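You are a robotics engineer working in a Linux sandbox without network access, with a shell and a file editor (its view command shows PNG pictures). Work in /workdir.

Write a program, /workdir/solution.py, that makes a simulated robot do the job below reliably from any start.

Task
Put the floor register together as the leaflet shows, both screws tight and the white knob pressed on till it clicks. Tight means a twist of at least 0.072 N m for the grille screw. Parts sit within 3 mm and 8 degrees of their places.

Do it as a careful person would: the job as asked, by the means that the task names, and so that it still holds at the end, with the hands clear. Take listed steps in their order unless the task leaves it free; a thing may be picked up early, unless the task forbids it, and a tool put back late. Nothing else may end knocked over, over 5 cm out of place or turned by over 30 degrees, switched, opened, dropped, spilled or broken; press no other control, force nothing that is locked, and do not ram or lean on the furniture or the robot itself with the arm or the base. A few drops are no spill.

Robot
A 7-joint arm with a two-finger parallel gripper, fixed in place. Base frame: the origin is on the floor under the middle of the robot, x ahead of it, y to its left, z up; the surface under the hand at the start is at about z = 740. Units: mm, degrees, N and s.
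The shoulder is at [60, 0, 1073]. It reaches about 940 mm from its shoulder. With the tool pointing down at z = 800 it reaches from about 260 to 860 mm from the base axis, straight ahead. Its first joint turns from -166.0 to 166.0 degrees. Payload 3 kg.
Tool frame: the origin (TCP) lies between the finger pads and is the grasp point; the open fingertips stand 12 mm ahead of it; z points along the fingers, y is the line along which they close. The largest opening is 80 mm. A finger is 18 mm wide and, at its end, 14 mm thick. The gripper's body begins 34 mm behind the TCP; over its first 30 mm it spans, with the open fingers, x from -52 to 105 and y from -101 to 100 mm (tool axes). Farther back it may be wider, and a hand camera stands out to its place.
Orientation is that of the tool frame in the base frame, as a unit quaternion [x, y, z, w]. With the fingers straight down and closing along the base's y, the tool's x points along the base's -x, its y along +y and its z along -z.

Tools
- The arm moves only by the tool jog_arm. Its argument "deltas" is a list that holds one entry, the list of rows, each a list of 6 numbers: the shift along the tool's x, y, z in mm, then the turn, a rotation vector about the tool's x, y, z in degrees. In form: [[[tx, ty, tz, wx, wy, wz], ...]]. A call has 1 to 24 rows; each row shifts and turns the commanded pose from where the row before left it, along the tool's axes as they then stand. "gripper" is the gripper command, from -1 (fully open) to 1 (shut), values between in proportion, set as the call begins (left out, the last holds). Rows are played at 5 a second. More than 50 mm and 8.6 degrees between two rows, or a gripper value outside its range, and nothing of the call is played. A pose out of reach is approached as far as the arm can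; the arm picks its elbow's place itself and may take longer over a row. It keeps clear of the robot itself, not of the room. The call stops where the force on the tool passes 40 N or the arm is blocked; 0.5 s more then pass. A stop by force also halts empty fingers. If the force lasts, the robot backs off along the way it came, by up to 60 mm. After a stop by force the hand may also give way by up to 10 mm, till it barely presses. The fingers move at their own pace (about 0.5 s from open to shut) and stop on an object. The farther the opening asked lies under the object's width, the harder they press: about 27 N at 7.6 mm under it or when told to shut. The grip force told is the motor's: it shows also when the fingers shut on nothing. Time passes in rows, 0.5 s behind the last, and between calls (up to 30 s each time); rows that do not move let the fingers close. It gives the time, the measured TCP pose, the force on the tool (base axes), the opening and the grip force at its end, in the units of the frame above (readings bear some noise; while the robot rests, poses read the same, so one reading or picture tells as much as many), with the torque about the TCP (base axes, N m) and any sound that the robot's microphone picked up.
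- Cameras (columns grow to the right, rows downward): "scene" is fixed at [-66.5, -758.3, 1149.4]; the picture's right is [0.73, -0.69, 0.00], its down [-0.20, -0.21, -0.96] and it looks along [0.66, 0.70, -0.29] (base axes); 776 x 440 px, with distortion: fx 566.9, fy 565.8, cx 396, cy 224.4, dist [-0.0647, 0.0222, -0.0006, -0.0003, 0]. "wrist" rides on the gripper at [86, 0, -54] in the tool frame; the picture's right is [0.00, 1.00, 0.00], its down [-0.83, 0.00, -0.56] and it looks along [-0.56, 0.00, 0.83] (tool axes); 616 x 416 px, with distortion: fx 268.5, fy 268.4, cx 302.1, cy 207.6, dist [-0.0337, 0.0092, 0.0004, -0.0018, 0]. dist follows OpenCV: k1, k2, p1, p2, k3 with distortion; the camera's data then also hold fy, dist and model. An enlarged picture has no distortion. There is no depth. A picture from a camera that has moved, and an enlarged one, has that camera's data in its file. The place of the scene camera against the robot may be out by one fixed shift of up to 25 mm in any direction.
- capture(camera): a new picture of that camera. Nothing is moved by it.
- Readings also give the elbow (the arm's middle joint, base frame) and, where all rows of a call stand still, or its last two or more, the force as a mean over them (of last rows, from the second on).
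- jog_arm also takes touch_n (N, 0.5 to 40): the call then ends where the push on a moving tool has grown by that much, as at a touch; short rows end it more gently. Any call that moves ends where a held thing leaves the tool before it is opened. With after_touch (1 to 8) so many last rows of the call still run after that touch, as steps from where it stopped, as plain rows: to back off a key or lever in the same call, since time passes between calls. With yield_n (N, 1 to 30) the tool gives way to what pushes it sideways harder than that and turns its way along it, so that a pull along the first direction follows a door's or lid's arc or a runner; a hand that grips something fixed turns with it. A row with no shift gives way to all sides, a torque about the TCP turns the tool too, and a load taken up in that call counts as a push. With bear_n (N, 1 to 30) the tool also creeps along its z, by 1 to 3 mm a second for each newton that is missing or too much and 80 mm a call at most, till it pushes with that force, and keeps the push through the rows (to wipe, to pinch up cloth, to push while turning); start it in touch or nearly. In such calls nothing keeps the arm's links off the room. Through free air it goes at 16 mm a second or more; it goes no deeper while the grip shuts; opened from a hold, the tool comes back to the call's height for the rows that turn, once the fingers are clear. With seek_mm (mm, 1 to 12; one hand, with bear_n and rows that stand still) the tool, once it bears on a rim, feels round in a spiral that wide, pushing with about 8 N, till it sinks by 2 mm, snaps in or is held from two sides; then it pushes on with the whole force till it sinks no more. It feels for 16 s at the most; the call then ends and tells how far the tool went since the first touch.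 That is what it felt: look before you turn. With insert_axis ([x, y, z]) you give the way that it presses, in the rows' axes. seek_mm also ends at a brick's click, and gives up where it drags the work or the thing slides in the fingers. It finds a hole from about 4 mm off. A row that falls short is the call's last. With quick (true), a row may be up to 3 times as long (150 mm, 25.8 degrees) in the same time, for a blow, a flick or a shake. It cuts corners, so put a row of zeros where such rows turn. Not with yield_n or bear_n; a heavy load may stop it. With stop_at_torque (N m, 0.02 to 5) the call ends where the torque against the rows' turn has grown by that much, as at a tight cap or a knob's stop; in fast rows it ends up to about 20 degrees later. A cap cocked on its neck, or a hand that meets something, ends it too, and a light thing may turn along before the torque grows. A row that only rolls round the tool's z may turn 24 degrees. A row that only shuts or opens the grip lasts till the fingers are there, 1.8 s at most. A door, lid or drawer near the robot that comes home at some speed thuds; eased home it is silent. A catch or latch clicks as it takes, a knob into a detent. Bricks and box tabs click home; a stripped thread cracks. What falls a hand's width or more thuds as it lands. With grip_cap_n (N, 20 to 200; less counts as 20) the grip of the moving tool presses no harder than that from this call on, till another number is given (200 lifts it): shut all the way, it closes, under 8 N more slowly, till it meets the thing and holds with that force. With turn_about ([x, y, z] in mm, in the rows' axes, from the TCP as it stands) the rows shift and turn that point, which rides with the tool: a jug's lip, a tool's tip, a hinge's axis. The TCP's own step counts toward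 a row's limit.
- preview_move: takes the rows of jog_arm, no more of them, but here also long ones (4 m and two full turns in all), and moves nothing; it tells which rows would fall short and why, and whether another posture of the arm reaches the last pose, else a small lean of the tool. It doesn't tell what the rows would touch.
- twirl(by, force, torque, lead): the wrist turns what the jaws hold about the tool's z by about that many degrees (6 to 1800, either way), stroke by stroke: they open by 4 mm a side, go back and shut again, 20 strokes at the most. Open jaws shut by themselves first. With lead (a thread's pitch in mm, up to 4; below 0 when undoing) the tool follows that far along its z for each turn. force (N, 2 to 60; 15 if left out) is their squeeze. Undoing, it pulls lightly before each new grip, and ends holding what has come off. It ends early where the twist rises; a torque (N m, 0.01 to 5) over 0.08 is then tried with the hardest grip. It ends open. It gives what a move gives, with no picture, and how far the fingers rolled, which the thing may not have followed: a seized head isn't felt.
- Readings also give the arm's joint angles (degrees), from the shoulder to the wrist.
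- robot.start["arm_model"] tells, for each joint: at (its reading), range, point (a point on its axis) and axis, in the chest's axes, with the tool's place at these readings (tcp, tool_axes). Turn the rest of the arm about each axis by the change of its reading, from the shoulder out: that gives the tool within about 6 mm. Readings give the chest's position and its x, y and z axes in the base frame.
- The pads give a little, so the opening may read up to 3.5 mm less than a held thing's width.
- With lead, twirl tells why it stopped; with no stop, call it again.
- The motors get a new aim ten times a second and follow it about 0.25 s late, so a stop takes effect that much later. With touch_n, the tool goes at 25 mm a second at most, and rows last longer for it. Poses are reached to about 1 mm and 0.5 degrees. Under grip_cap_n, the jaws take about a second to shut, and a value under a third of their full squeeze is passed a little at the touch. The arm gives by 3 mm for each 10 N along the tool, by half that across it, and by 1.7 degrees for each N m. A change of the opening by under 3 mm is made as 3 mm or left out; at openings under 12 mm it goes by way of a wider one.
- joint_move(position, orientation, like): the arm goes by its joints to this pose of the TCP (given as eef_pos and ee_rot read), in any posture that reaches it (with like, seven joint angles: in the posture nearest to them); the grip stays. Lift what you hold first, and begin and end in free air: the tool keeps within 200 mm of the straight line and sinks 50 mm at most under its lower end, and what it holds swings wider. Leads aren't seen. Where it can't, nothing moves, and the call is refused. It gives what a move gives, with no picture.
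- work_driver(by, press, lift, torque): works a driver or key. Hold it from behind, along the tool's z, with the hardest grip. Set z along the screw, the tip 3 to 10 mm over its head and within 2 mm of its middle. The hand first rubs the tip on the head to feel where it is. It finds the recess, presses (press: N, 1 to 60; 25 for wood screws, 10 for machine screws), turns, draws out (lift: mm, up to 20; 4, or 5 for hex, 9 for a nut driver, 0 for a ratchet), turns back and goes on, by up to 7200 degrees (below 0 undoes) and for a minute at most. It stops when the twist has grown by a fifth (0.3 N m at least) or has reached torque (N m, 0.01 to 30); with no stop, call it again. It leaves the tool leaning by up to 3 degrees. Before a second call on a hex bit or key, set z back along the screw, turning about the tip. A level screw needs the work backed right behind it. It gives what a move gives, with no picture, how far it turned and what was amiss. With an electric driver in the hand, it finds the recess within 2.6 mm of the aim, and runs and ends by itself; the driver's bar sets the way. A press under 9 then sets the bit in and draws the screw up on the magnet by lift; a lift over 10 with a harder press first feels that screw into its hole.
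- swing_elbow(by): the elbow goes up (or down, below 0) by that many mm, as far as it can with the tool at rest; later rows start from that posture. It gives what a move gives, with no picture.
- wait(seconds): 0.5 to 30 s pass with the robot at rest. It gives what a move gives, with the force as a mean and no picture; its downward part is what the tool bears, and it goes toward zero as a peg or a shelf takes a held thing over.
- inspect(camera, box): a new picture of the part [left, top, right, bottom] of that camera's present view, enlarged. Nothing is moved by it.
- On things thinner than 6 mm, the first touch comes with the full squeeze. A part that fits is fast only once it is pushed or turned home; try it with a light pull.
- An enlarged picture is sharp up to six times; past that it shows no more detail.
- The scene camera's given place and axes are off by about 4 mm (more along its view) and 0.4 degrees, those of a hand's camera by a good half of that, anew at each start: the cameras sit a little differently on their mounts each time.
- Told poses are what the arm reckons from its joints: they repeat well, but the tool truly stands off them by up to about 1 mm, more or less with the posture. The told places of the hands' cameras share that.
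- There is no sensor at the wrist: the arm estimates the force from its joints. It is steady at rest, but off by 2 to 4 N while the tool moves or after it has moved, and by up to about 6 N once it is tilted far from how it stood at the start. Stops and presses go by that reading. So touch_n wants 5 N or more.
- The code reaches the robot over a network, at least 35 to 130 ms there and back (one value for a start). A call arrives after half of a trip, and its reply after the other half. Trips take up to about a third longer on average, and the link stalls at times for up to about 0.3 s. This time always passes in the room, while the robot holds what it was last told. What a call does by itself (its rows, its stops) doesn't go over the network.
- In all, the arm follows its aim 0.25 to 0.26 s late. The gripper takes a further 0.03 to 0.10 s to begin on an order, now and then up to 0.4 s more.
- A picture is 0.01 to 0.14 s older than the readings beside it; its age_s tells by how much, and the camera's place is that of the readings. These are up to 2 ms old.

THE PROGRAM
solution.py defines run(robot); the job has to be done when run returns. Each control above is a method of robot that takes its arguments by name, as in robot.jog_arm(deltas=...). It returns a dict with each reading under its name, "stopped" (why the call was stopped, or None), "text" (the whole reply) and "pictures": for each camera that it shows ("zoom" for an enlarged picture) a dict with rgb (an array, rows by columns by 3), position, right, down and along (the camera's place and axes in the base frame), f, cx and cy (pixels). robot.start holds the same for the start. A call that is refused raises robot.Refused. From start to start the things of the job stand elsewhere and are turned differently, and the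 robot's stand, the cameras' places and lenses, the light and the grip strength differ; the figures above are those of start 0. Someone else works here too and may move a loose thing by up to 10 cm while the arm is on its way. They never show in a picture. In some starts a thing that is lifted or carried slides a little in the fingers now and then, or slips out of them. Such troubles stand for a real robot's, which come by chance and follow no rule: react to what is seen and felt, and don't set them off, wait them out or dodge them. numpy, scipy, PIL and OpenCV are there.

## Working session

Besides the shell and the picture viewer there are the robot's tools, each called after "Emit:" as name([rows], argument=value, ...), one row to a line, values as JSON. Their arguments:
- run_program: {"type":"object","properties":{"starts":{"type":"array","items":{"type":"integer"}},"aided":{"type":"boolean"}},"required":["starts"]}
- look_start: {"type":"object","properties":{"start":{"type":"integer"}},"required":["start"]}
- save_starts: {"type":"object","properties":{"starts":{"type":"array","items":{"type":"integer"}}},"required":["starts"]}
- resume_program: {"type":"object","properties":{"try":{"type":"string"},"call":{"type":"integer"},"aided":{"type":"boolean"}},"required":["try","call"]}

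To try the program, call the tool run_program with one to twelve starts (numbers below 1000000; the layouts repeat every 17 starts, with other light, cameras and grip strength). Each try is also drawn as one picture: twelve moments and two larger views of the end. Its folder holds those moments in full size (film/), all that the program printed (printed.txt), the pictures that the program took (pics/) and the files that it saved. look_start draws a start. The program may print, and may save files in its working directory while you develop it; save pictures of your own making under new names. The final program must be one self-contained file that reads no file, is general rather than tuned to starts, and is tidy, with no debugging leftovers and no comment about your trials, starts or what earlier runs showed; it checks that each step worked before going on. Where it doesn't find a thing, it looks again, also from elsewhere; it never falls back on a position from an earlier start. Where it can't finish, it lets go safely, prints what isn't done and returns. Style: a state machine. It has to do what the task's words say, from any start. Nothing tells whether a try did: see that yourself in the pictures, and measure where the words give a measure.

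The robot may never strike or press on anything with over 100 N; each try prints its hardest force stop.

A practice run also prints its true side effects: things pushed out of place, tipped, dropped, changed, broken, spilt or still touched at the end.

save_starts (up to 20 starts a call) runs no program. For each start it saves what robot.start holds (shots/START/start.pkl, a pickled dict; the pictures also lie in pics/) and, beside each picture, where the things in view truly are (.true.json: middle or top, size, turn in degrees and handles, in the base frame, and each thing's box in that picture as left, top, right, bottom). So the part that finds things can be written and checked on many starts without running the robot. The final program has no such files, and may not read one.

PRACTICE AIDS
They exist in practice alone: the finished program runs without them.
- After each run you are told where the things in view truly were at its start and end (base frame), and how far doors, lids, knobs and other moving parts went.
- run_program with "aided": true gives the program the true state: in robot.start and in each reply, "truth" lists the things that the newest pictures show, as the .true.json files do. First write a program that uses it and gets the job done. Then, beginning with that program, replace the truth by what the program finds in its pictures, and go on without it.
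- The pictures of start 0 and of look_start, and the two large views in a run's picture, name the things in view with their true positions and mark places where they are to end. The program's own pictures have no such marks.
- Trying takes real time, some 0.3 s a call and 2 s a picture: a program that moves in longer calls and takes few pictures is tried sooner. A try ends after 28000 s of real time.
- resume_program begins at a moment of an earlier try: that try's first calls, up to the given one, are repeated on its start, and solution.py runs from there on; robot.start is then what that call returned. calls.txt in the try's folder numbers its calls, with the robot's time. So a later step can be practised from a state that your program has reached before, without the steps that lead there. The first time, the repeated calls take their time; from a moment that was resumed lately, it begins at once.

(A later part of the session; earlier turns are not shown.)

```bash
cd /workdir && sed -n 400,760p dev/p4_job.py
```

```text
        fits = []
        for side in (45, -85, 140):
            with contextlib.suppress(OutOfReach):
                fits.append(self.fit_screw(place, side))
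                if not 0.45 < fits[-1].score < 0.72:
                    break
        best = best_fit(fits)
        # Inside the register the end of a louver's rod looks much like a screw.
        return best.pose if best.score > (0.72 if best.score and best.pose[2, 3] > TABLE + 25 else 0.6) else None

    def fit_screw(self, place, side):
        pictures, rays = [], []
        for aside, elevation in ((-35, 82), (side, 55)):
            picture = self.view(place, 165, heading(place) + aside, elevation, span=34, width=40)
            pixel = picture.speck("brass", place, 25, (40, 260))
            if pixel is None:
                return best_fit([])
            pictures.append(picture)
            rays.append((picture.eye, picture.ray(pixel)))
            place = picture.on_level(pixel, place[2])
        middle = meeting(rays, place)
        for picture, (eye, ray) in zip(pictures, rays):
            picture.pose = shifted(picture.pose, middle - eye - ((middle - eye) @ ray) * ray)
        guesses = [nudged(make_pose(middle, turn_z(yaw) @ turn([0, pitch, 0])), [-6.5, 0, 0, 0, 0, 0])
                   for pitch in range(-81, 90, 18) for yaw in range(0, 360, 15)]
        guesses.sort(key=lambda pose: -sum(
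            sample(p.tone("brass"), p.project(apply(pose, SCREW.corners * 0.9))).mean() for p in pictures))
        return best_fit(fit_shape(SCREW, pictures, guess, (3, 3, 3, 0, 25, 25), 3, slack=0.5)
                        for guess in guesses[:4])

    def locate_knob(self, middle):
        """Looks at a white speck from three sides; gives its pose if it is the knob."""
        pictures = self.three_views(middle, 42)
        best = fit_by_sight_lines(KNOB, pictures, make_pose(middle - 9 * UP))
        if best.score > 0.55:
            face = apply(best.pose, drum(2, [(18, 1.5), (18, 6.2)]))
            bore, ring = sample(pictures[1].tone("white"), pictures[1].project(face)).reshape(2, -1).mean(1)
            pose = nudged(best.pose, [0, 0, 18, 180, 0, 0]) if bore < ring - 0.4 else best.pose
        else:
            fits = []
            for pitch, pace in ((0, 360), (30, 60), (60, 30), (90, 10), (120, 30), (150, 60)):
                for yaw in range(0, 360, pace):
                    rot = turn_z(yaw) @ turn([0, pitch, 0])
                    fit = fit_by_sight_lines(KNOB_BODY, pictures, make_pose(middle - 9 * rot[:, 2], rot))
                    fits.append(fit._replace(score=fit.score + 0.05 * (pitch % 90 == 0)))
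            best = best_fit(fits)
            pose = best.pose
        core = apply(pose, skin(box(5, 5, (4, 14)), 2.5))
        foreign = [np.mean(np.max([sample(picture.tone(tone), picture.project(core))
                                   for tone in ("copper", "brass", "dark")], 0) > 0.78) for picture in pictures]
        afloat = (apply(pose, KNOB_BODY.corners)[:, 2].min() > self.bench.level_under(core.mean(0)) + 4.5
                  and np.linalg.norm((pose[:3, 3] - self.bench.at(0, 0))[:2]) > 15)
        return pose if best.score > 0.45 and np.median(foreign) < 0.22 and not afloat else None

    def three_views(self, place, span):
        return [self.view(place, 120 + 0.8 * span, heading(place) + side, elevation, span, 80)
                for side, elevation in ((50, 62), (0, 88), (-50, 62))]

    def spines(self, long, pictures, place, half):
        """The ends of the stretches of line round a place where a long thing may lie."""
        pitch = 2.5 if long.radius < 10 else 4.0
        axes = [np.arange(at - half, at + half, pitch) for at in place[:2]]
        heights = np.arange(1, 230 if long.shape is DRIVER_CAPS else 100, pitch)
        points = np.stack(np.meshgrid(*axes, TABLE + heights), -1).reshape(-1, 3)
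        known = [thing.solids(1)[0] for thing in self.bench.things if "louver" in thing.kind]
        if long.tone == "grey":
            known = self.bench.hiders(self.bench.all("grille"), 2)
        votes = votes_for(pictures, long.tone, points, min(2.5 * long.radius + 8, 80), known)
        # A thin rod may be hidden or dull in one of the pictures.
        for least in (3, 2) if long.radius < 10 else (3,):
            lines = list(self.lines_in(long, points[votes >= least]))
            if lines:
                break
        return lines

    def lines_in(self, long, points):
        points = points[self.bench.bears(points)]
        for pose, corners in self.lookalikes(5):
            points = points[box_gaps(corners, apply(inverse(pose), points)) > 0]
        points = points[::len(points) // 3000 + 1]
        for _ in range(3):
            if len(points) > 20:
                ends, near = line_through(points, long.radius, long.length, self.chance)
                points = points[~near]
                if np.linalg.norm(ends[1] - ends[0]) > 0.25 * long.length:
                    yield ends

    def search_long(self, kind, spot):
        marks, visited = LONG[kind], []
        span, close = max(190, 0.75 * marks[0].length), 0.6 * marks[0].length + 50
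        wide = self.three_views(spot + 20 * UP, span)
        middles = [ends.mean(0) for long in marks for ends in self.spines(long, wide, spot, span)]
        for middle in sorted(middles, key=lambda middle: np.linalg.norm(middle - spot) // 60):
            if all(np.linalg.norm(middle - other) > 25 for other in visited):
                visited.append(middle)
                fit = self.fit_near(kind, self.three_views(middle, close), middle, close)
                if fit.score > 0.45:
                    return fit.pose
        return None

    def fit_near(self, kind, pictures, place, half):
        """The best fit round a place of a long thing that is not one of those known."""
        marks = [np.zeros(3), LONG[kind][0].spine[:3, 3]]
        known = [apply(thing.pose, marks) for thing in self.bench.things if kind in thing.kind]
        fits = [self.fit_long(long, pictures, ends) for long in LONG[kind]
                for ends in self.spines(long, pictures, place, half)[:1]]
        return best_fit(fit for fit in fits if all(
            np.linalg.norm(other - apply(fit.pose, marks), axis=1).min() > 8 for other in known))

    def fit_long(self, long, pictures, ends):
        """The best fit of a long thing whose spine runs through the ends."""
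        def fit_at(spine):
            fit = fit_shape(long.shape, pictures, spine @ inverse(long.spine), (5, 5, 5, 10, 10, 10),
                            5 + long.length / 50, slack=0.8)
            corners = apply(fit.pose, long.shape.corners)
            sunk = np.any((corners[:, 2] < TABLE - 4) & self.bench.bears(corners))
            stemless = 1 - filling(BAR.solids[-1], fit.pose, pictures) if long.shape is BAR_BACK else 0
            return fit._replace(score=fit.score + 0.05 * (fit.pose[2, 2] - 1) - 0.5 * sunk - 0.4 * stemless)

        spines = []
        for first, last in (ends, ends[::-1]):
            along, unseen = unit(last - first), long.length - np.linalg.norm(last - first)
            rot = turn_z(heading(along)) @ turn([0, angle_between(along, UP) - 90, 0])
            for slide, spin in itertools.product((-0.5, 0, 0.5) if unseen > 8 else (0,), long.spins):
                spines.append(make_pose(ends.mean(0) + slide * unseen * along, rot @ turn([spin, 0, 0])))
        best = best_fit(map(fit_at, spines))
        for _ in range(2):
            best = best_fit([best] + [
                fit_at(nudged(best.pose @ long.spine, [slide * long.length, 0, 0, 0, 0, 0]))
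                for slide in (0, 0.03, -0.03, 0.06, -0.06)])
        if long.shape is LOUVER and self.fork_evidence(best.pose, pictures) < 0:
            turned_over = fit_at(nudged(best.pose, [0, 0, 1.2, 180, 0, 0]) @ long.spine)
            return turned_over._replace(score=best.score)
        return best

    @staticmethod
    def fork_evidence(pose, pictures):
        """Above zero if a louver so posed looks rough on its fork's side and smooth on its back."""
        axes = np.meshgrid(np.arange(-9, 10, 0.7), np.arange(-10, 10, 0.7), [0.6])
        patch, evidence = apply(pose, np.stack(axes, -1)[:, :, 0]), 0.0
        for picture in pictures:
            shades = cv2.GaussianBlur(sample(picture.tone("shade"), picture.project(patch)), (0, 0), 1)
            rough = np.abs(cv2.Laplacian(shades, -1, ksize=3))[2:-2, 2:-2].mean()
            facing = unit(picture.eye - pose[:3, 3]) @ pose[:3, 2]
            evidence += facing ** 3 * np.clip(np.log(rough / 0.09 + 1e-3), -2, 1)
        return evidence

    # -- picking up and putting down

    def take_hold(self, thing, grasp, widths):
        """From above the grasp: down, shut, and check that the opening lies within widths."""
        arm = self.arm
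        grasp = raised(grasp, max(0, TABLE + 1 - apply(grasp, hand_skin(round(arm.width)))[:, 2].min()))
        above = arm.aim[2, 3] - grasp[2, 3]
        arm.go(raised(grasp, above), step=15)
        if arm.feel(-(above - 3) * UP, 10, step=5):
            raise self.lose(thing, f"something is in the way of the {thing.kind}")
        with contextlib.suppress(Trouble):
            arm.settle(grasp, (1.0, 0.8, 0.8), 2, touch_n=12)
        self.shut_on(thing, widths)

    def pinch(self, thing, grip, widths, aside=0.0, sink=2.5, lane=UP):
        """In by the lane, down till the fingertips touch, aside as far as is free, and shut."""
        arm = self.arm
        hover = raised(grip, 14 if lane is UP else 3)
        run = (arm.aim[:3, 3] - hover[:3, 3]) @ lane
        arm.go(shifted(hover, run * lane), step=15)
        if not arm.feel(-run * lane, 10, step=5):
            arm.settle(hover, (0.6, 0.6, 0.8), 3, touch_n=12)
            arm.feel(grip[:3, 3] - hover[:3, 3] - sink * UP, 6)
        if (arm.pose[:3, 3] - grip[:3, 3]) @ lane > 2.5:
            raise self.lose(thing, f"something is in the way of the {thing.kind}")
        if aside:
            arm.rise(1.5)
            arm.feel(aside * unit(grip[:3, 0] * [1, 1, 0]), 5, step=1)
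            arm.feel(-2.5 * UP, 5, step=1)
        self.shut_on(thing, widths)

    def shut_on(self, thing, widths):
        arm = self.arm
        opening = arm.width
        if not widths[0] < arm.grip(0) < widths[1]:
            arm.grip(opening)
            raise self.lose(thing, f"the fingers missed the {thing.kind}")
        self.bench.forget(thing)
        self.held, self.stray = Thing(thing.kind, inverse(arm.pose) @ thing.pose), None
        self.home, self.least_width = thing.pose, 0.55 * widths[0]

    def centre_hold(self, point=(0, 0, 0), across=(0, 1, 0)):
        """The jaws have centred this point of the held thing, and squared its sides there."""
        hold = self.held.pose
        line = hold[:3, :3] @ across
        rot = turn_onto(line, [0, np.sign(line[1]), 0]) @ hold[:3, :3]
        self.held.pose = make_pose(apply(hold, point) * [1, 0, 1] - rot @ point, rot)

    def hand_for(self, pose):
        """The hand's pose that brings the held thing to this pose."""
        return pose @ inverse(self.held.pose)

    def tip(self):
        """Where the working end of the held screw, driver or knob is."""
        return apply(self.arm.pose @ self.held.pose, [TIPS[self.held.kind], 0, 0])

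    def tip_is_at(self, point, direction):
        """A touch has shown that, along this direction, the tip is level with the point."""
        shift = direction * ((point - self.tip()) @ direction)
        self.held.pose = shifted(self.held.pose, shift @ self.arm.pose[:3, :3])

    def upright(self, tip, yaw):
        """The hand that holds the screw or driver plumb, with its tip at that point."""
        hold = self.held.pose
        rot = turn_onto(hand_down(yaw) @ hold[:3, 0], -UP) @ hand_down(yaw)
        return make_pose(tip - rot @ apply(hold, [TIPS[self.held.kind], 0, 0]), rot)

    def slant(self):
        """The slant of the held screw or driver."""
        return slant_of(self.held.pose[:3, 0])

    def propped(self, tip, yaw, lean, tilt):
        """The hand, so tilted, with the held thing's tip at a point and its shaft leaning so."""
        pivot = tip - TIPS[self.held.kind] * hand_down(yaw, lean)[:, 2]
        return make_pose(pivot - hand_down(yaw, tilt) @ self.held.place, hand_down(yaw, tilt))

    def swivelled(self, slant):
        """The held thing has been swung in the fingers to this slant."""
        self.held.pose = make_pose(self.held.place,
                                   turn([0, slant - self.slant(), 0]) @ self.held.pose[:3, :3])

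    def put_down(self, pose):
        """Lowers the held thing to about this pose until it rests there, and lets go."""
        self.travel(raised(self.hand_for(pose), 25))
        if not self.arm.feel(-17 * UP, 8, step=3):
            self.arm.feel(-16 * UP, 6)
        self.let_go(self.arm.width + 12, 50)

    def let_go(self, width, height):
        self.arm.grip(width)
        self.held, self.stray = None, Thing(self.held.kind, self.arm.pose @ self.held.pose)
        self.arm.rise(min(height, 15), step=5)
        self.arm.rise(height - min(height, 15), step=25)

    # -- righting a thing that lies awkwardly

    @staticmethod
    def righting(kind, up, turns):
        """(cost, turn): of these turns of the hand, the one that brings the tool's up nearest to up."""
        leans = np.degrees(np.arccos(np.clip(turns[:, 2] @ up, -1, 1)))
        costs = leans / (2 if kind == "tie bar" else 6) + 3 * np.abs(turns[:, 2, 1])
        return costs.min(), turns[costs.argmin()]

    def grip_offers(self, thing, pose, grip, skews):
        """(cost, hand, opening, pose, grip) for each way to put the fingers round this grip."""
        point = apply(pose, grip.point)
        turns = LAYING_TURNS[LAYING_TURNS[:, 2, 0] > -(grip.point[2] + 18) / 100]
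        for across in np.outer((1, -1), pose[:3, :3] @ grip.across):
            slope = 90 - angle_between(across, UP)
            rolls = {float(np.clip(slope + askew, -most, most)) for most in (4, 12, 22) for askew in skews
                     if abs(slope) < most + 28}
            for roll, skew, tilt in itertools.product(rolls, skews, (-48, -40, -28, -14, 0, 14)):
                rot = turn_z(heading(across) - 90 + skew) @ turn([roll, 0, 0]) @ hand_down(0, tilt)
                up = turn_onto(across @ rot, [0, 1, 0]) @ (pose[:3, 2] @ rot)
                righting = self.righting(thing.kind, up, turns)[0]
                if grip is TAB_EDGES:
                    righting = abs(slant_of(-up)) / 15 if -44 < slant_of(-up) < 47 else 25
                cost = (grip.cost + righting + abs(tilt) / 15 + abs(roll) / 10
                        + (abs(slope - roll) + abs(skew)) / 4)
                for depth, gap in itertools.product((2, 7, 10.5), (16, 9)):
                    hand = make_pose(point - rot @ [tilt * depth / 90, 0, depth], rot)
                    opening = grip.width + gap
                    sunk = TABLE - apply(hand, np.concatenate(fingertips(opening)))[:, 2].min()
                    if sunk < 1.5:
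                        yield (cost + depth / 5 + 12 / gap + self.chance.uniform(0, 1.5),
                               raised(hand, max(sunk, 0)), opening, pose, grip)

    def plan_rescue(self, thing, skews=(0,)):
        """Any grip on the thing, askew by one of these angles, after which it can be set down right."""
        axis = np.array(ROUND_ABOUT.get(thing.kind, (0, 0, 0)))
        poses = [thing.pose @ make_pose([0, 0, 0], turn(axis * spin))
                 for spin in (range(0, 360, 15) if axis.any() else [0])]
        offers = [offer for pose in poses for grip in GRIPS[thing.kind]
                  for offer in self.grip_offers(thing, pose, grip, skews)]
        if not axis.any():
            offers = [offer for offer in offers if self.arm.strain(offer[1]) < 1 and thing.distance(
                apply(offer[1], hand_skin(2 * math.ceil(offer[2] / 2))), hollow=True) > 1]
        return self.cheapest(offers, [thing], 0.5, spare=3, aslant=True)

    def can_stroke(self, thing, stroke, opening):
        """Whether the fingers can go down at the stroke's start and along it, meeting only the thing."""
        hands = [hand for pair in zip(stroke, stroke[1:]) for hand in [pair[0]] + way(*pair, 25)]
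        return (max(map(self.arm.strain, stroke)) < 0.9 and self.way_in(stroke[0], opening) is UP
                and thing.distance(apply(stroke[0], hand_skin(opening)), hollow=True) > 2
                and all(self.bench.room(hand, opening, spare=3) > 2 for hand in hands))

    def plan_topple(self, louver):
        """(stroke, opening): fingers to either side of the fork tip an overturned louver back."""
        across, along, fork = louver.pose[:3, :3].T
        if fork[2] > 0.2 or abs(along[2]) > 0.3:
            return None
        ahead = unit(np.cross(along, UP))
        ahead *= -np.sign(ahead @ (fork if fork[2] > -0.95 else across))
        edge = min(apply(louver.pose, [[20, 0, 0], [-20, 0, 2]]), key=lambda point: point @ ahead)
        floor = apply(louver.pose, LOUVER.corners)[:, 2].min()
        for lowest, tilt, side in itertools.product((4, 9, 14), (0, -20), (0, 180)):
            rot = hand_down(heading(ahead) + side, tilt)
            stroke = [make_pose(np.r_[(edge + run * ahead)[:2], floor + height] - TIP_REACH * rot[:, 2], rot)
                      for run, height in ((-18, lowest), (-9, lowest), (16, 21), (50, 21))]
            if self.can_stroke(louver, stroke, 26):
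                return stroke, 26
        return None

    def plan_push(self, thing):
        """(stroke, opening): shut fingers move a part of the thing into the open."""
        bench, offers = self.bench, []
        points = np.concatenate([apply(pose, skin(corners, 18)) for pose, corners in thing.boxes()])
        for point, angle in itertools.product(self.chance.permutation(points)[:100], range(0, 360, 30)):
            ahead = turn_z(angle)[:, 0]
            ends = np.array([point, point + 45 * ahead])
            far = np.maximum(np.linalg.norm(ends[:, :2], axis=1) - EASY_REACH, 0)
            before, after = np.min([other.gaps(ends) + 30 * (other.kind in GRIPS)
                                    for other in bench.things], 0) - 2 * far
            if after > before + 10 and bench.bears(point + 150 * ahead):
                tips = np.r_[point[:2], max(point[2] - 5, bench.level_under(point) + 1.5)]
                for side, tilt in itertools.product(range(0, 360, 90), (0, -20, -38)):
                    rot = hand_down(angle + side, tilt)
                    offers.append((before - after + abs(tilt) / 8 + self.chance.uniform(0, 10), [
                        make_pose(tips + run * ahead - TIP_REACH * rot[:, 2], rot) for run in (-22, 45)]))
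        for _, stroke in sorted(offers, key=lambda offer: offer[0]):
            if self.can_stroke(thing, stroke, 0):
                return stroke, 0
        raise Trouble(f"the {thing.kind} lies where the fingers cannot reach it")

    def plan_bed(self, wishes, holds, rest):
        """A pose for the held thing on the table: one of the wishes, or where a hold is easy.

        rest gives the axes, in the thing's own, that are to stand upright; holds are told in those.
        """
        hold, load = self.held.pose @ rest, self.load()
        low, body = np.r_[load, np.concatenate(fingertips(self.arm.width))], hand_skin(20)
        spare = (body[body[:, 2] < -15] @ LAYING_TURNS[:, 2].T).min(0) - (low @ LAYING_TURNS[:, 2].T).min(0)
        _, lean = self.righting(self.held.kind, hold[:3, 2], LAYING_TURNS[spare > 4.5])
        lowest = (low @ lean[2]).min()
        beds = [(-20, wish) for wish in wishes] + [
            (0, flat_pose(*spot[:2], yaw_of(self.bench.pose) + yaw))
            for spot in self.free_spots() for yaw in range(0, 360, 45)]
        offers = []
        for cost, bed in beds:
            rot = turn_z(yaw_of(bed) - heading(lean @ hold[:3, 1]) + 90) @ lean
            hand = make_pose([*(bed[:3, 3] - rot @ hold[:3, 3])[:2], TABLE - lowest], rot)
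            cost += (np.linalg.norm(hand[:3, 3] - self.arm.pose[:3, 3]) / 80 + self.chance.uniform(0, 1)
                     + min(6 * self.arm.strain(bed @ easy) + 12 * (self.bench.room(bed @ easy, 32) < 3)
                           for easy in holds))
            offers.append((cost, hand, self.arm.width + 12))
        plan = self.cheapest(offers, least_room=4, spare=8, load=load)
        if plan is None:
            raise Trouble(f"no free place for the {self.held.kind}")
        return plan[1] @ self.held.pose
```

```bash
cd /workdir && cat dev/p5_steps.py
```

```text
# ---------------------------------------------------------------- the job

SLOTS = [-126.0 + 42 * k for k in range(7)]
HOLES = [-163.0, 163.0]
LEDGE, BAR_LEVEL, GRILLE_LEVEL, PLATE, KNOB_LEVEL, STEM_TOP = 12.0, 19.0, 50.0, 61.0, 63.0, 72.0
HEAD_HEIGHT, KNOB_HEIGHT = 4.0, 18.0
HOLE_TO_END, STAND_FLOOR = 14.4, 5.0
# How far a thing may be raised, rolled and pitched, and still be taken in the usual way.
LEANS = {"grille": (3.5, 2.5, 1.2), "tie bar": (4, 11, 2.5), "knob": (5, 8, 5)}
THREAD_PITCH, THREAD_LENGTH = 0.8, 5.0
TIGHT = 0.15
MOST_SLANT = 4.0
MOST_VISITS = 14


class Job(Hands):
    """A state machine: each step does one thing, checks it and names the next step.

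    A step that names none leaves the choice to next_task.
    """

    def __init__(self, robot):
        super().__init__(robot)
        self.frame, self.grille = None, None
        self.fitted = {}
        self.suspect = None
        self.empty_holes = list(HOLES)
        self.loose_heads = {}
        self.driver_home = None
        self.done = set()

    def wanted(self):
        counts = {"grille": 1, "tie bar": 1, "driver": 1, "louver": len(self.empty_slots()),
                  "knob": 1, "block": 1}
        return {kind: 0 if kind in self.done else count for kind, count in counts.items()}

    def empty_slots(self):
        return [x for x in SLOTS if x not in self.fitted]

    def in_frame(self, x, z):
        return nudged(self.frame, [x, 0, z, 0, 0, 0])

    # -- the frame

    def find_frame(self):
        arm, camera = self.arm, self.camera
        arm.go(raised(arm.aim, max(0, 400 - arm.height)), gripper=-1.0)
        for azimuth in (0, 40, -40, 80, -80):
            area = flat_pose(*(turn_z(azimuth) @ [500, 0, 0])[:2], azimuth)
            arm.go(camera.vantage(area[:3, 3], 560, azimuth, 85))
            picture = camera.take()
            plan = Plan([picture], raised(area, 50), (380, 600), 3)
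            for pose, _ in plan.search(FRAME_WALLS, range(0, 180, 3), 14, 80, 3, 0.2):
                fit = fit_shape(FRAME, [picture], pose, FLAT, 12, slack=2)
                if fit.score > 0.55 and self.measure_frame(fit.pose, picture):
                    return self.look_round
        raise Trouble("the frame is not in sight")

    def measure_frame(self, pose, overview):
        arm, camera = self.arm, self.camera
        if pose[:2, 1] @ pose[:2, 3] < 0:
            pose = nudged(pose, [0, 0, 0, 0, 0, 180])
        wood = overview.project(apply(pose, skin(box(450, (-250, 100), 0), 15)))
        camera.tint = [float(np.median(sample(hue, wood[overview.shows(wood)])))
                       for hue in overview.hues()]
        above = camera.vantage(apply(pose, [0, 0, RIM_HEIGHT]), 300, yaw_of(pose) + 90, 88)
        for x, y, least in ((0, 0, 0.7), (-380, -150, 0.68), (380, -150, 0.65), (-300, -250, 0.6), (0, 0, 0.5)):
            if not self.calibrated:
                arm.go(shifted(above, pose[:3, :3] @ [x, y, 0]))
                self.calibrated = camera.calibrate(least)
        if not self.calibrated:
            raise Trouble("the fingertips are not seen well enough to place the camera")
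        arm.go(above)
        picture = self.close_up(FRAME, pose, 12)
        fit = fit_shape(FRAME_RIM, [picture], pose, (8, 8, 3, 0, 0, 8), 10, slack=0.8)
        if fit.score < 0.7:
            return False
        pose = raised(fit.pose, TABLE - fit.pose[2, 3])
        self.bench = Bench(pose)
        self.frame = max((pose, nudged(pose, [0, 0, 0, 0, 0, 180])),
                         key=lambda frame: self.post_glint(picture, frame))
        self.bench.add("frame", self.frame)
        return True

    @staticmethod
    def post_glint(picture, frame):
        """How bright the posts' tops are, were the frame to face this way."""
        tops = [[x - 17 + side + across, y, 27.5] for x in SLOTS for side in (-6.8, 6.8)
                for y in (-48.5, 48.5) for across in (-0.7, 0, 0.7)]
        return -sample(picture.tone("dark"), picture.project(apply(frame, tops))).mean()

    def look_round(self):
        self.survey()
        if any(len(self.bench.all(kind)) < count for kind, count in self.wanted().items()
               if kind != "block"):
            self.survey()
        for bar in self.bench.all("tie bar"):
            self.note_stand(bar)

    # -- louvers

    def plan_louver(self, louver):
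        """(cost, grasp, opening): a grip across the fork that also reaches an empty slot."""
        offers = []
        for side, tilt in itertools.product((0, 180), (0, -10, 8)):
            seated = make_pose([0, 0, 18], hand_down(side, tilt))
            strain = min(self.arm.strain(self.in_frame(x, LEDGE) @ seated) for x in self.empty_slots())
            for height, roll in ((18, 0), (23, 0), (23, 4), (23, -4), (23, 9), (23, -9)):
                hold = make_pose([0, 0, height], hand_down(side, tilt, roll))
                cost = abs(tilt) / 4 + abs(roll) / 2 + (height - 18) / 2 + 6 * strain ** 2
                if strain < 1:
                    offers.append((cost, louver.pose @ hold, 32))
        return self.cheapest(offers, [louver])

    def clear_slot(self):
        """A louver did not go in: another may have fallen into the frame there."""
        self.stray, self.suspect = self.suspect, None

    def take_louver(self):
        louvers = self.need("louver")
        plans = [(self.plan_louver(louver), louver) for louver in louvers]
        plans = [(plan, louver) for plan, louver in plans if plan]
        if not plans:
            raise self.lose(self.chance.choice(louvers), "no louver lies handy")
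        (_, grasp, _), louver = max(plans, key=lambda pair: self.arm.strain(
            self.in_frame(0, LEDGE) @ inverse(pair[1].pose) @ pair[0][1]) - 0.02 * pair[0][0])
        hold = inverse(louver.pose) @ grasp
        self.travel(raised(grasp, 65), width=32)
        self.refit(louver, LOUVER, [self.close_up(LOUVER, louver.pose, 12)])
        self.take_hold(louver, louver.pose @ hold, (9, 14))
        self.centre_hold()
        self.arm.rise(25)
        return self.seat_louver

    def refit_frame(self, picture, hiders):
        """The frame as this posture of the arm sees it; only its sides are seen well."""
        fit = fit_shape(FRAME_RIM, [picture], self.frame, (0, 2, 0.5, 0, 0.3, 0.2), 3, hiders, 0.6)
        return nudged(self.frame, offset(self.frame, fit.pose) * [0, 1, 0, 0, 0, 1] * (fit.score > 0.5))

    def seat_louver(self):
        arm = self.arm
        slot = min(self.empty_slots(), key=lambda x: arm.strain(self.hand_for(self.in_frame(x, LEDGE))))
        self.travel(self.hand_for(self.in_frame(slot, RIM_HEIGHT + 25)))
        for along, aside in ((0, 0), (0, 0), (1.5, 1), (-1.5, -1), (0, 2), (0, -2)):
            arm.go(self.hand_for(self.in_frame(slot, RIM_HEIGHT + 7)), step=10)
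            picture = self.camera.take(apply(self.in_frame(slot, RIM_HEIGHT), box(40, 66, (0, 15))))
            self.check_hold(ROD, picture, (3, 0.5, 3, 2, 0, 0.3), least=0.6)
            frame = self.refit_frame(picture, LOUVER.placed(arm.pose @ self.held.pose))
            seat = nudged(frame, [slot + along, aside, LEDGE, 0, 0, 0])
            arm.settle(self.hand_for(raised(seat, RIM_HEIGHT - LEDGE + 3)), (1.5, 0.4, 1.5))
            if not arm.feel(-(RIM_HEIGHT - LEDGE - 3) * UP, 10, step=3):
                arm.feel(-9 * UP)
            if (arm.pose @ self.held.pose)[2, 3] < seat[2, 3] + 1.8:
                break
        else:
            self.suspect = Thing("louver", self.in_frame(slot, LEDGE))
            raise Trouble("the louver does not go down into its notches")
        self.let_go(26, 60)
        if not self.louver_seated(slot, self.close_up(LOUVER, seat, 10)):
            raise Trouble("the louver is not seen in its notches")
        self.suspect = None
        self.note_fitted("louver", self.in_frame(slot, LEDGE))

    def louver_seated(self, slot, picture):
        """Whether the picture, or else a nearer one, shows a louver in this slot's notches."""
        seat = self.in_frame(slot, LEDGE)

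        def shown(picture):
            fit = fit_shape(LOUVER, [picture], seat, (4, 1, 0, 0, 0, 4), 5, UPPER_WALLS.placed(self.frame))
            miss = offset(seat, fit.pose)
            return fit.score > 0.35 and fit.count > 30 and abs(miss[0]) < 3.5 and abs(miss[5]) < 3

        return shown(picture) or shown(self.view(seat[:3, 3], 200, None, 88, 80, 60))

    def unseated_louver(self):
        """A slot whose louver is not seen in its notches, or None."""
        picture = self.view(self.in_frame(0, LEDGE)[:3, 3], 290, yaw_of(self.bench.pose) + 90, 88, 175, 80)
        return next((slot for slot in SLOTS if not self.louver_seated(slot, picture)), None)

    def check_louvers(self):
        slot = self.unseated_louver()
        if slot is not None:
            self.bench.forget(self.fitted[slot])
            self.stray = Thing("louver", self.fitted.pop(slot).pose)
            raise Trouble("a louver does not lie in its notches")
        return self.take_bar

    # -- tie bar

    def note_stand(self, bar):
        """A bar that is off the table sits in its stand."""
        if bar.place[2] > TABLE + 2.5:
            self.bench.forget(*self.bench.all("stand"))
            self.bench.add("stand", raised(bar.pose, TABLE - bar.place[2]))

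    def plan_bar(self, bar):
        offers = []
        for end, tilt in itertools.product((0, 180), (0, -10)):
            hold = make_pose([0, 0, 37], hand_down(end, tilt))
            strain = min(self.arm.strain(self.bar_seat(way) @ hold) for way in (0, 180))
            offers.append((abs(tilt) / 4 + 6 * strain ** 2, bar.pose @ hold, 26, hold))
        return self.cheapest(offers, [bar])

    def take_bar(self):
        bar = self.need("tie bar")[0]
        facing = heading(bar.place)
        side = facing + wrap(yaw_of(bar.pose) + 90 - facing, 180)
        picture = self.view(apply(bar.pose, BAR.middle), 250, side, 55, span=160)
        self.refit(bar, BAR, [picture], (8, 8, 0, 3, 0, 8), least=0.45)
        plan = self.plan_bar(bar)
        if plan is None:
            raise self.lose(bar, "the tie bar does not stand handy")
        _, grasp, width, hold = plan
        self.travel(raised(grasp, 60), width)
        picture = self.camera.take(apply(bar.pose, box(100, 25, (0, 54))))
        self.refit(bar, BAR, [picture], (0, 3, 0, 3, 0, 2), 4, 0.45)
        bar.pose = flat_pose(*bar.place[:2], yaw_of(bar.pose), bar.place[2])
        self.note_stand(bar)
        self.take_hold(bar, bar.pose @ hold, (1.5, 6))
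        self.centre_hold((0, 0, 37))
        self.arm.rise(25, step=4)
        return self.seat_bar

    def bar_seat(self, way, lean=0.0):
        return self.in_frame(0, BAR_LEVEL) @ make_pose([0, 0, 0], turn_z(way) @ turn([lean, 0, 0]))

    def by_tab_edges(self):
        return self.held.kind == "tie bar" and abs(self.held.pose[1, 0]) > 0.8

    def plan_seating(self, hold):
        """(cost, hand, opening, seat) for a tie bar so held; it may lean a little to spare the hand."""
        seats = [(abs(lean), self.bar_seat(way, lean)) for way in (0, 180) for lean in (0, 3, -3, 6, -6)]
        return self.cheapest([(cost, seat @ inverse(hold), 24, seat) for cost, seat in seats], [self.stray], 3)

    def lower_bar(self, seat, along, aside):
        """Lowers the bar so far off its seat; tells how high over the seat it stopped."""
        arm = self.arm
        arm.go(self.hand_for(raised(seat, 24)), step=8)
        if not self.by_tab_edges():
            picture = self.camera.take()
            fit = fit_shape(BAR, [picture], arm.pose @ self.held.pose, (0, 0.5, 0, 0.3, 0, 1), 2)
            if fit.score > 0.5:
                self.held.pose = inverse(arm.pose) @ fit.pose
            seat = self.refit_frame(picture, []) @ inverse(self.frame) @ seat
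        seat = nudged(seat, [along, aside, 0, 0, 0, 0])
        arm.settle(self.hand_for(raised(seat, 19)), (0.6, 0.5, 1.5), touch_n=12)
        gap = 19
        for _ in range(2):
            if gap > 15:
                arm.feel(-(gap + 3) * UP, 10)
                gap = (arm.pose @ self.held.pose)[2, 3] - seat[2, 3]
        return gap

    def seat_bar(self):
        """A bar that stops high is on the forks and is tried aside; one on the pins, along."""
        plan = self.plan_seating(self.held.pose)
        if plan is None:
            raise Trouble("no room to set the tie bar on the pins")
        seat = plan[3]
        self.travel(self.hand_for(raised(seat, 60)))
        if self.by_tab_edges():
            self.check_hold(BAR, self.camera.take(), (0.5, 0, 2.5, 0, 1, 0), 4, 0.35)
        alongs, asides = [-3, 3, -1.5, 1.5], [-2.2, 2.2, -1.2, 1.2]
        along, aside, gaps = 0, 0, {}
        while True:
            gap = gaps[along, aside] = self.lower_bar(seat, along, aside)
            if gap > 9 and asides:
                aside = asides.pop()
            elif 3 < gap <= 9 and alongs:
                along = alongs.pop()
            else:
                break
        # The bar may have slid in the fingers; then its seat is where it went deepest.
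        if gap > 3 and self.lower_bar(seat, *min(gaps, key=lambda at: gaps[at] + abs(at[0]) / 2)) > 9:
            raise Trouble("the tie bar does not go down onto the pins")
        self.let_go(24, 60)
        self.note_fitted("tie bar", self.bar_seat(0))

    def bar_seated(self):
        seat = self.bar_seat(0)
        for aside, elevation in ((90, 50), (110, 60)):
            picture = self.view(apply(seat, BAR.middle), 230, yaw_of(self.bench.pose) + aside, elevation, 160)
            fit = fit_shape(BAR_BACK, [picture], seat, (4, 0.8, 4, 0, 2, 0.5), 5)
            miss = offset(seat, fit.pose)
            if fit.score > 0.4 and abs(miss[0]) < 3 and abs(miss[2]) < 3.5 and abs(miss[4]) < 1.6:
                return True
        return False

    def check_bar(self):
        if not self.bar_seated():
            self.done.remove("tie bar")
            raise self.lose(self.bench.all("tie bar")[0], "the tie bar does not sit on the pins")
        return self.clear_screws
```

```bash
cd /workdir && cat dev/p6_screws.py
```

```text
    # -- loose screws

    def find_screws(self, count):
        sought, bench = SOUGHT["screw"], self.bench
        for again in (False, True):
            for x, y in self.lookouts(again) if len(bench.all("screw")) < count else ():
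                tiles = [self.snap(bench.at(x, y + along), 230) for along in (-140, 70)]
                hiders = [solid for thing in bench.things for solid in thing.solids(3)[:2]
                          if thing.kind in ("frame", "leaflet", "driver", "louver", "screw", "head")]
                plan = Plan(tiles, nudged(bench.pose, [np.clip(x, -340, 330), -15, sought.level, 0, 0, 0]),
                            (220, 250), 1, hiders)
                for pose, _ in plan.search(sought.mark, sought.yaws, 5, sought.apart, 3, sought.least):
                    screw = self.locate_screw(apply(pose, [6.5, 0, sought.level]))
                    if screw is not None and all(
                            thing.distance(screw[None, :3, 3]) > 2 for thing in bench.all("screw")):
                        bench.add("screw", screw)
                    if len(bench.all("screw")) >= count:
                        return

    @staticmethod
    def screw_grip(point, level, yaw, tilt, aside):
        """The hand with its fingertips down on this level, beside the point."""
        rot = hand_down(yaw, tilt)
        hand = make_pose(point - rot @ [aside, 0, 8.5], rot)
        return raised(hand, level - apply(hand, fingertips(0)[0])[:, 2].min())

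    def plan_shift(self, screw):
        """(cost, grip, opening, aside): any grip on a screw, best across its head."""
        axis, offers, corners = screw.pose[:3, 0], [], apply(screw.pose, SCREW.corners)
        level = self.bench.level_under(corners[corners[:, 2].argmax()] - 1.5 * UP)
        for yaw in np.r_[heading(axis) + np.arange(0, 360, 15), yaw_of(self.frame) + np.arange(0, 360, 90)]:
            ahead, along, _ = axis @ hand_down(yaw)
            point, asides = screw.place + 8 * min(1, 1.5 * abs(along)) * axis, (0, 5, -5, 9, -9)
            awkward = 8 * abs(along) if abs(along) < 0.3 else 3 if abs(along) > 0.96 else 6
            if point[2] < level + 1:
                point = corners[corners[:, 2] > corners[:, 2].max() - 3.5].mean(0)
            elif awkward == 6:
                # Pinched askew at its middle, a screw shoots off; with its shank free, it swings round.
                point, asides = screw.place + hand_down(yaw) @ [-4.5 * np.sign(ahead), 7 * along, 0], (0,)
            for tilt, aside in itertools.product((0, 12, -12, 24, -24, -36), asides):
                cost = (awkward + abs(tilt) / (2 if tilt * aside < 0 else 8) + abs(aside) / 3
                        + 8 * (hand_down(yaw, tilt)[:, 2] @ axis) ** 8 + self.chance.uniform(0, 1.5))
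                offers.append((cost, self.screw_grip(point, level, yaw, tilt, aside),
                               18 + 14 * abs(along), aside))
        return self.cheapest(offers, [screw], 1.5, spare=6, aslant=True)

    def shift_screw(self, screw, plan):
        """Lays a screw where it can be taken for its hole."""
        _, grip, width, aside = plan
        lane = self.way_in(grip, width, [screw])
        self.travel(shifted(grip, LANE * lane + 3 * UP), width)
        self.pinch(screw, grip, (2, 22), aside, lane=lane)
        if self.arm.width < 12:
            self.centre_hold()
        self.back_out(20, step=5)
        self.put_down(self.screw_bed())

    def screw_bed(self):
        """A pose for the held screw, lying free on the table with room for the leaning hand."""
        hold, offers = self.held.pose, []
        tilt = min((0, -20, 15, -40), key=lambda t: abs((hand_down(0, t) @ hold[:3, 0])[2] + 0.15) + abs(t) / 150)
        points = np.r_[apply(hold, SCREW.corners), fingertips(0)[0]]
        for spot in self.free_spots():
            shade = max(0, 110 - min(thing.distance(spot[None]) for thing in self.bench.things
                                     if thing.kind in ("frame", "leaflet")))
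            for yaw in heading(spot) + np.arange(-90, 181, 45):
                rot = hand_down(yaw, tilt)
                hand = make_pose(spot - rot @ hold[:3, 3], rot)
                hand = raised(hand, TABLE - apply(hand, points)[:, 2].min())
                cost = np.linalg.norm(spot - self.arm.pose[:3, 3]) / 60 + 6 * self.arm.strain(hand) + shade / 8
                if cost < 14 and self.bench.room(hand, 30, spare=12) > 10:
                    offers.append((cost, self.leaning_grip(hand @ hold, -30), 18, hand @ hold))
        plan = self.cheapest(offers, least_room=10, spare=12)
        if plan is None:
            raise Trouble("no free place for the screw")
        return plan[3]

    def leaning_grip(self, screw_pose, tilt):
        """A grip on a lying screw's head that lets its shank stand out beyond the fingertips."""
        return self.screw_grip(screw_pose[:3, 3], TABLE, yaw_of(screw_pose) + 180, tilt, tilt / 12)

    def clear_screws(self):
        """Moves aside any screw that would ride on the grille or be roofed over by it."""
        self.find_screws(len(self.empty_holes))
        grille, frame = self.need("grille")[0], self.bench.all("frame")[0]
        for screw in self.bench.all("screw"):
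            top = apply(screw.pose, SCREW.corners)[:, 2].max()
            riding = grille.distance(screw.place[None]) < 12 and top > TABLE + 12
            plan = (riding or frame.distance(screw.place[None]) < 45) and self.plan_shift(screw)
            if plan:
                return self.shift_screw(screw, plan)
            if riding:
                self.bench.forget(screw)
                self.make_stray(grille)
                return self.take_stray
        return self.take_grille

    # -- grille

    def plan_grille(self, grille):
        offers = []
        for end, roll in itertools.product((0, 180), (0, 3, -3, 6, -6, 9, -9, 13, -13)):
            hold = make_pose([0, 0, 16], hand_down(end, 0, roll))
            strain = min(self.arm.strain(self.grille_seat(way) @ hold) for way in (0, 180))
            offers.append((abs(roll) / 2 + 6 * strain ** 2, grille.pose @ hold, 30 if roll else 34, hold))
        return self.cheapest(offers, [grille])

    def take_grille(self):
        grille = self.need("grille")[0]
        side = heading(grille.place) + wrap(yaw_of(grille.pose) + 90 - heading(grille.place), 180)
        picture = self.view(apply(grille.pose, GRILLE.middle), 260, side, 85, span=195, width=60)
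        self.refit(grille, GRILLE_RIM, [picture], (8, 8, 1.5, 0, 0, 8))
        plan = self.plan_grille(grille)
        if plan is None:
            raise self.lose(grille, "the grille does not lie handy")
        _, grasp, width, hold = plan
        self.travel(raised(grasp, 60), width)
        self.refit(grille, GRILLE, [self.camera.take()], (2, 2, 1, 0, 0, 0.5), 4, 0.4)
        self.take_hold(grille, grille.pose @ hold, (18, 25))
        self.centre_hold((0, 0, 9))
        self.arm.rise(30, step=3)
        return self.seat_grille

    def grille_seat(self, way):
        return nudged(self.frame, [0, 0, GRILLE_LEVEL, 0, 0, way])

    def seat_grille(self):
        arm = self.arm
        seat = min(map(self.grille_seat, (0, 180)), key=lambda seat: arm.strain(self.hand_for(seat)))
        self.travel(self.hand_for(raised(seat, 45)))
        for x, y in ((0, 0), (0, 1), (0, -1), (1.5, 0), (-1.5, 0)):
            arm.go(self.hand_for(raised(seat, 28)), step=8)
            self.check_hold(GRILLE, self.camera.take(), (3, 0.7, 3, 4, 4, 1), 8, 0.28)
            arm.settle(self.hand_for(nudged(seat, [x, y, 10, 0, 0, 0])), (0.6, 0.5, 1.5))
            arm.feel(-14 * UP, 10)
            if (arm.pose @ self.held.pose)[2, 3] < seat[2, 3] + 1.8:
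                break
        else:
            raise Trouble("the grille does not go down into the frame")
        self.let_go(34, 60)
        self.note_fitted("grille", self.grille_seat(0))

    def check_grille(self):
        grille, seat = self.bench.all("grille")[0], self.grille_seat(0)
        for elevation in (88, 70):
            picture = self.view(apply(seat, GRILLE.middle), 300, yaw_of(self.bench.pose) + 90, elevation, 195, 60)
            fit = fit_shape(GRILLE_RIM, [picture], seat, (3, 3, 1, 0, 0, 2), 5, slack=0.8)
            miss = offset(seat, fit.pose)
            if fit.score > 0.5 and np.abs(miss).max() < 3:
                self.grille = grille.pose = nudged(seat, miss * [1, 1, 0, 0, 0, 1])
                return self.take_screw
        self.done.remove("grille")
        raise self.lose(grille, "the grille does not sit on the frame")

    # -- screws into their holes

    def hole(self, x, height=0.0):
        return apply(self.grille, [x, 0, PLATE - GRILLE_LEVEL + height])

    def proud(self, x):
        """How far the head in this hole has yet to go down."""
        return self.loose_heads[x][2] - self.hole(x, HEAD_HEIGHT)[2]

    def take_screw(self):
        arm, bench = self.arm, self.bench
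        self.find_screws(1)
        if not bench.all("screw"):
            self.stray = Thing("screw", make_pose(self.hole(self.empty_holes[-1])))
            raise Trouble("no screw in sight")
        screw = bench.all("screw")[-1]
        pose = self.locate_screw(apply(screw.pose, [6.5, 0, 0]))
        if pose is None:
            raise self.lose(screw, "the screw is not where it was")
        screw.pose, plan = pose, None
        if pose[2, 3] < TABLE + 8 and abs(pose[2, 0] + 0.15) < 0.25:
            screw.pose = nudged(flat_pose(*pose[:2, 3], yaw_of(pose)), SCREW_LIE)
            plan = self.cheapest([(0.1 * (35 + tilt), self.leaning_grip(screw.pose, tilt), 18, tilt)
                                  for tilt in (-35, -28, -20)], [screw], 3, spare=6)
        if plan is None or arm.strain(plan[1]) > 0.85:
            plan = self.plan_shift(screw)
            if plan is None:
                self.make_stray(screw)
                return self.push_stray
            return self.shift_screw(screw, plan)
        _, grip, width, tilt = plan
        self.travel(raised(grip, 35), width=26)
        self.refit(screw, SCREW, [self.snap(screw.place, 26)], (4, 4, 0, 0, 0, 10), 4, 0.45)
        screw.pose = nudged(flat_pose(*screw.place[:2], yaw_of(screw.pose)), SCREW_LIE)
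        arm.grip(width)
        self.pinch(screw, self.leaning_grip(screw.pose, tilt), (6, 10))
        self.centre_hold()
        arm.rise(20, step=5)
        return self.insert_screw

    def nearest(self, holes):
        return min(holes, key=lambda x: np.linalg.norm(self.hole(x) - self.arm.pose[:3, 3]))

    def find_hole(self, x, picture):
        fit = best_fit(fit_shape(HOLE, [picture], make_pose(self.hole(x + along)), (3, 3, 0, 0, 0, 0), 3)
                       for along in (0, 2.5, -2.5))
        if fit.score < 0.6:
            raise Trouble("the screw's hole is not in sight")
        return fit.pose[:3, 3]

    def swing_screw(self, x, outward):
        """Brushes the shank against the grille's end until the screw hangs plumb."""
        arm, yaw = self.arm, heading(outward)
        rot = hand_down(yaw)
        start, low, end = (make_pose(self.hole(x, height) + away * outward - rot @ self.held.place, rot)
                           for away, height in ((36, 4.6), (20, 4.6), (HOLE_TO_END - 1.3, 14)))
        self.travel(shifted(start, 10 * outward + 22 * UP))
        arm.settle(start, (1, 1, 0.6), touch_n=12)
        arm.go(low, end, step=2, touch_n=18)
        self.swivelled(0)
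        self.tip_is_at(self.find_hole(x, self.snap(self.hole(x), 18)) + HOLE_TO_END * outward, outward)
        arm.go(shifted(arm.aim, 2 * outward), shifted(arm.aim, 2 * outward + 14 * UP), step=4)

    def insert_screw(self):
        arm, x = self.arm, self.nearest(self.empty_holes)
        outward = np.sign(x) * self.grille[:3, 0]
        self.swing_screw(x, outward)
        yaw, mouth, spread = heading(outward), self.hole(x), (2.5, 0.7, 0.3, 0, 8, 2)
        for along, aside in ((0.5, 0), (0.5, 0), (1.3, 0), (0.5, 0.9), (0.5, -0.9), (-0.6, 0)):
            arm.go(self.upright(mouth + 9 * UP, yaw), step=5)
            picture = self.snap(mouth + 8 * UP, 26)
            self.check_hold(SCREW, picture, spread, 4, 0.72, TIPS["screw"])
            mouth = self.find_hole(x, picture)
            arm.settle(self.upright(mouth + turn_z(yaw) @ [along, aside, 2.5], yaw), (0.4, 0.4, 1))
            touched = arm.feel(-17 * UP, 5, step=1)
            depth = mouth[2] - self.tip()[2]
            log("depth", depth, (self.tip() - mouth) @ turn_z(yaw))
            if 2.5 < depth < 9:
                arm.feel((depth - 12) * UP, 10, step=1)
                depth = mouth[2] - self.tip()[2]
                log("depth then", depth, (self.tip() - mouth) @ turn_z(yaw))
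            if not touched:
                raise Trouble("the screw does not reach its thread")
            if depth > 9:
                break
            if depth < 2.5:
                self.tip_is_at(mouth, UP)
                spread = (0.3, 0.7, 2.5, 0, 8, 2)
        else:
            raise Trouble("the screw does not go into its hole")
        self.let_go(18, 30)
        return self.note_screw(x, mouth + (HEAD_HEIGHT + THREAD_LENGTH) * UP)

    def note_screw(self, x, top):
        """A screw stands in this hole, the top of its head there."""
        self.stray = None
        self.empty_holes.remove(x)
        self.loose_heads[x] = top
        return self.run_in_screw

    def measure_head(self, place):
        """The top of the head of the screw that stands in the hole at this place, or None."""
        mouth = np.r_[place[:2], TABLE + PLATE]
        for aside in (0, 60):
            picture = self.view(mouth + 6 * UP, 130, heading(mouth) + aside, 45, span=26, width=30)
            fit = best_fit(fit_shape(CROWN, [picture], make_pose(mouth + height * UP, turn([0, 90, 0])),
                                     (3, 0.5, 0.5, 0, 0, 0), 3) for height in (2, 4.5, 7))
            if fit.score > 0.78:
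                return fit.pose[:3, 3] + 2 * UP
        return None

    def twirl_screw(self, top, turns):
        """Twirls the head whose top is there, with the fingertips just clear of the grille."""
        arm = self.arm
        hand = make_pose([*top[:2], TABLE + PLATE + TIP_REACH], hand_down(heading(top) + 45))
        self.travel(raised(hand, 30), width=24)
        arm.settle(raised(hand, 14), (0.5, 0.5, 1))
        arm.feel(-17 * UP, 6)
        if arm.pose[2, 3] < hand[2, 3] + 2.5:
            arm.rise(2.5)
            left = 360 * turns
            while left > 150:
                before = arm.reply["time_s"]
                arm.do("twirl", by=min(left, 1800), force=15)
                left -= arm.reply.get("fingers rolled", left)
                if arm.reply["time_s"] < before + 50 or arm.reply["stopped"]:
                    break
            arm.grip(24)
        arm.rise(30)
        arm.unwind()

    def run_in_screw(self):
        """Turns the screw in with the fingers until its head is about down."""
        x = max(self.loose_heads, key=self.proud)
        for _ in range(3):
            if self.proud(x) > 2.4:
                self.twirl_screw(self.loose_heads[x], (self.proud(x) - 1.2) / THREAD_PITCH)
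                top = self.measure_head(self.loose_heads[x])
                if top is None:
                    self.empty_holes.append(x)
                    self.stray = Thing("screw", make_pose(self.loose_heads.pop(x)))
                    raise Trouble("the screw is not seen in its hole")
                self.loose_heads[x] = top
        self.bench.add("head", make_pose(self.hole(x)))
```

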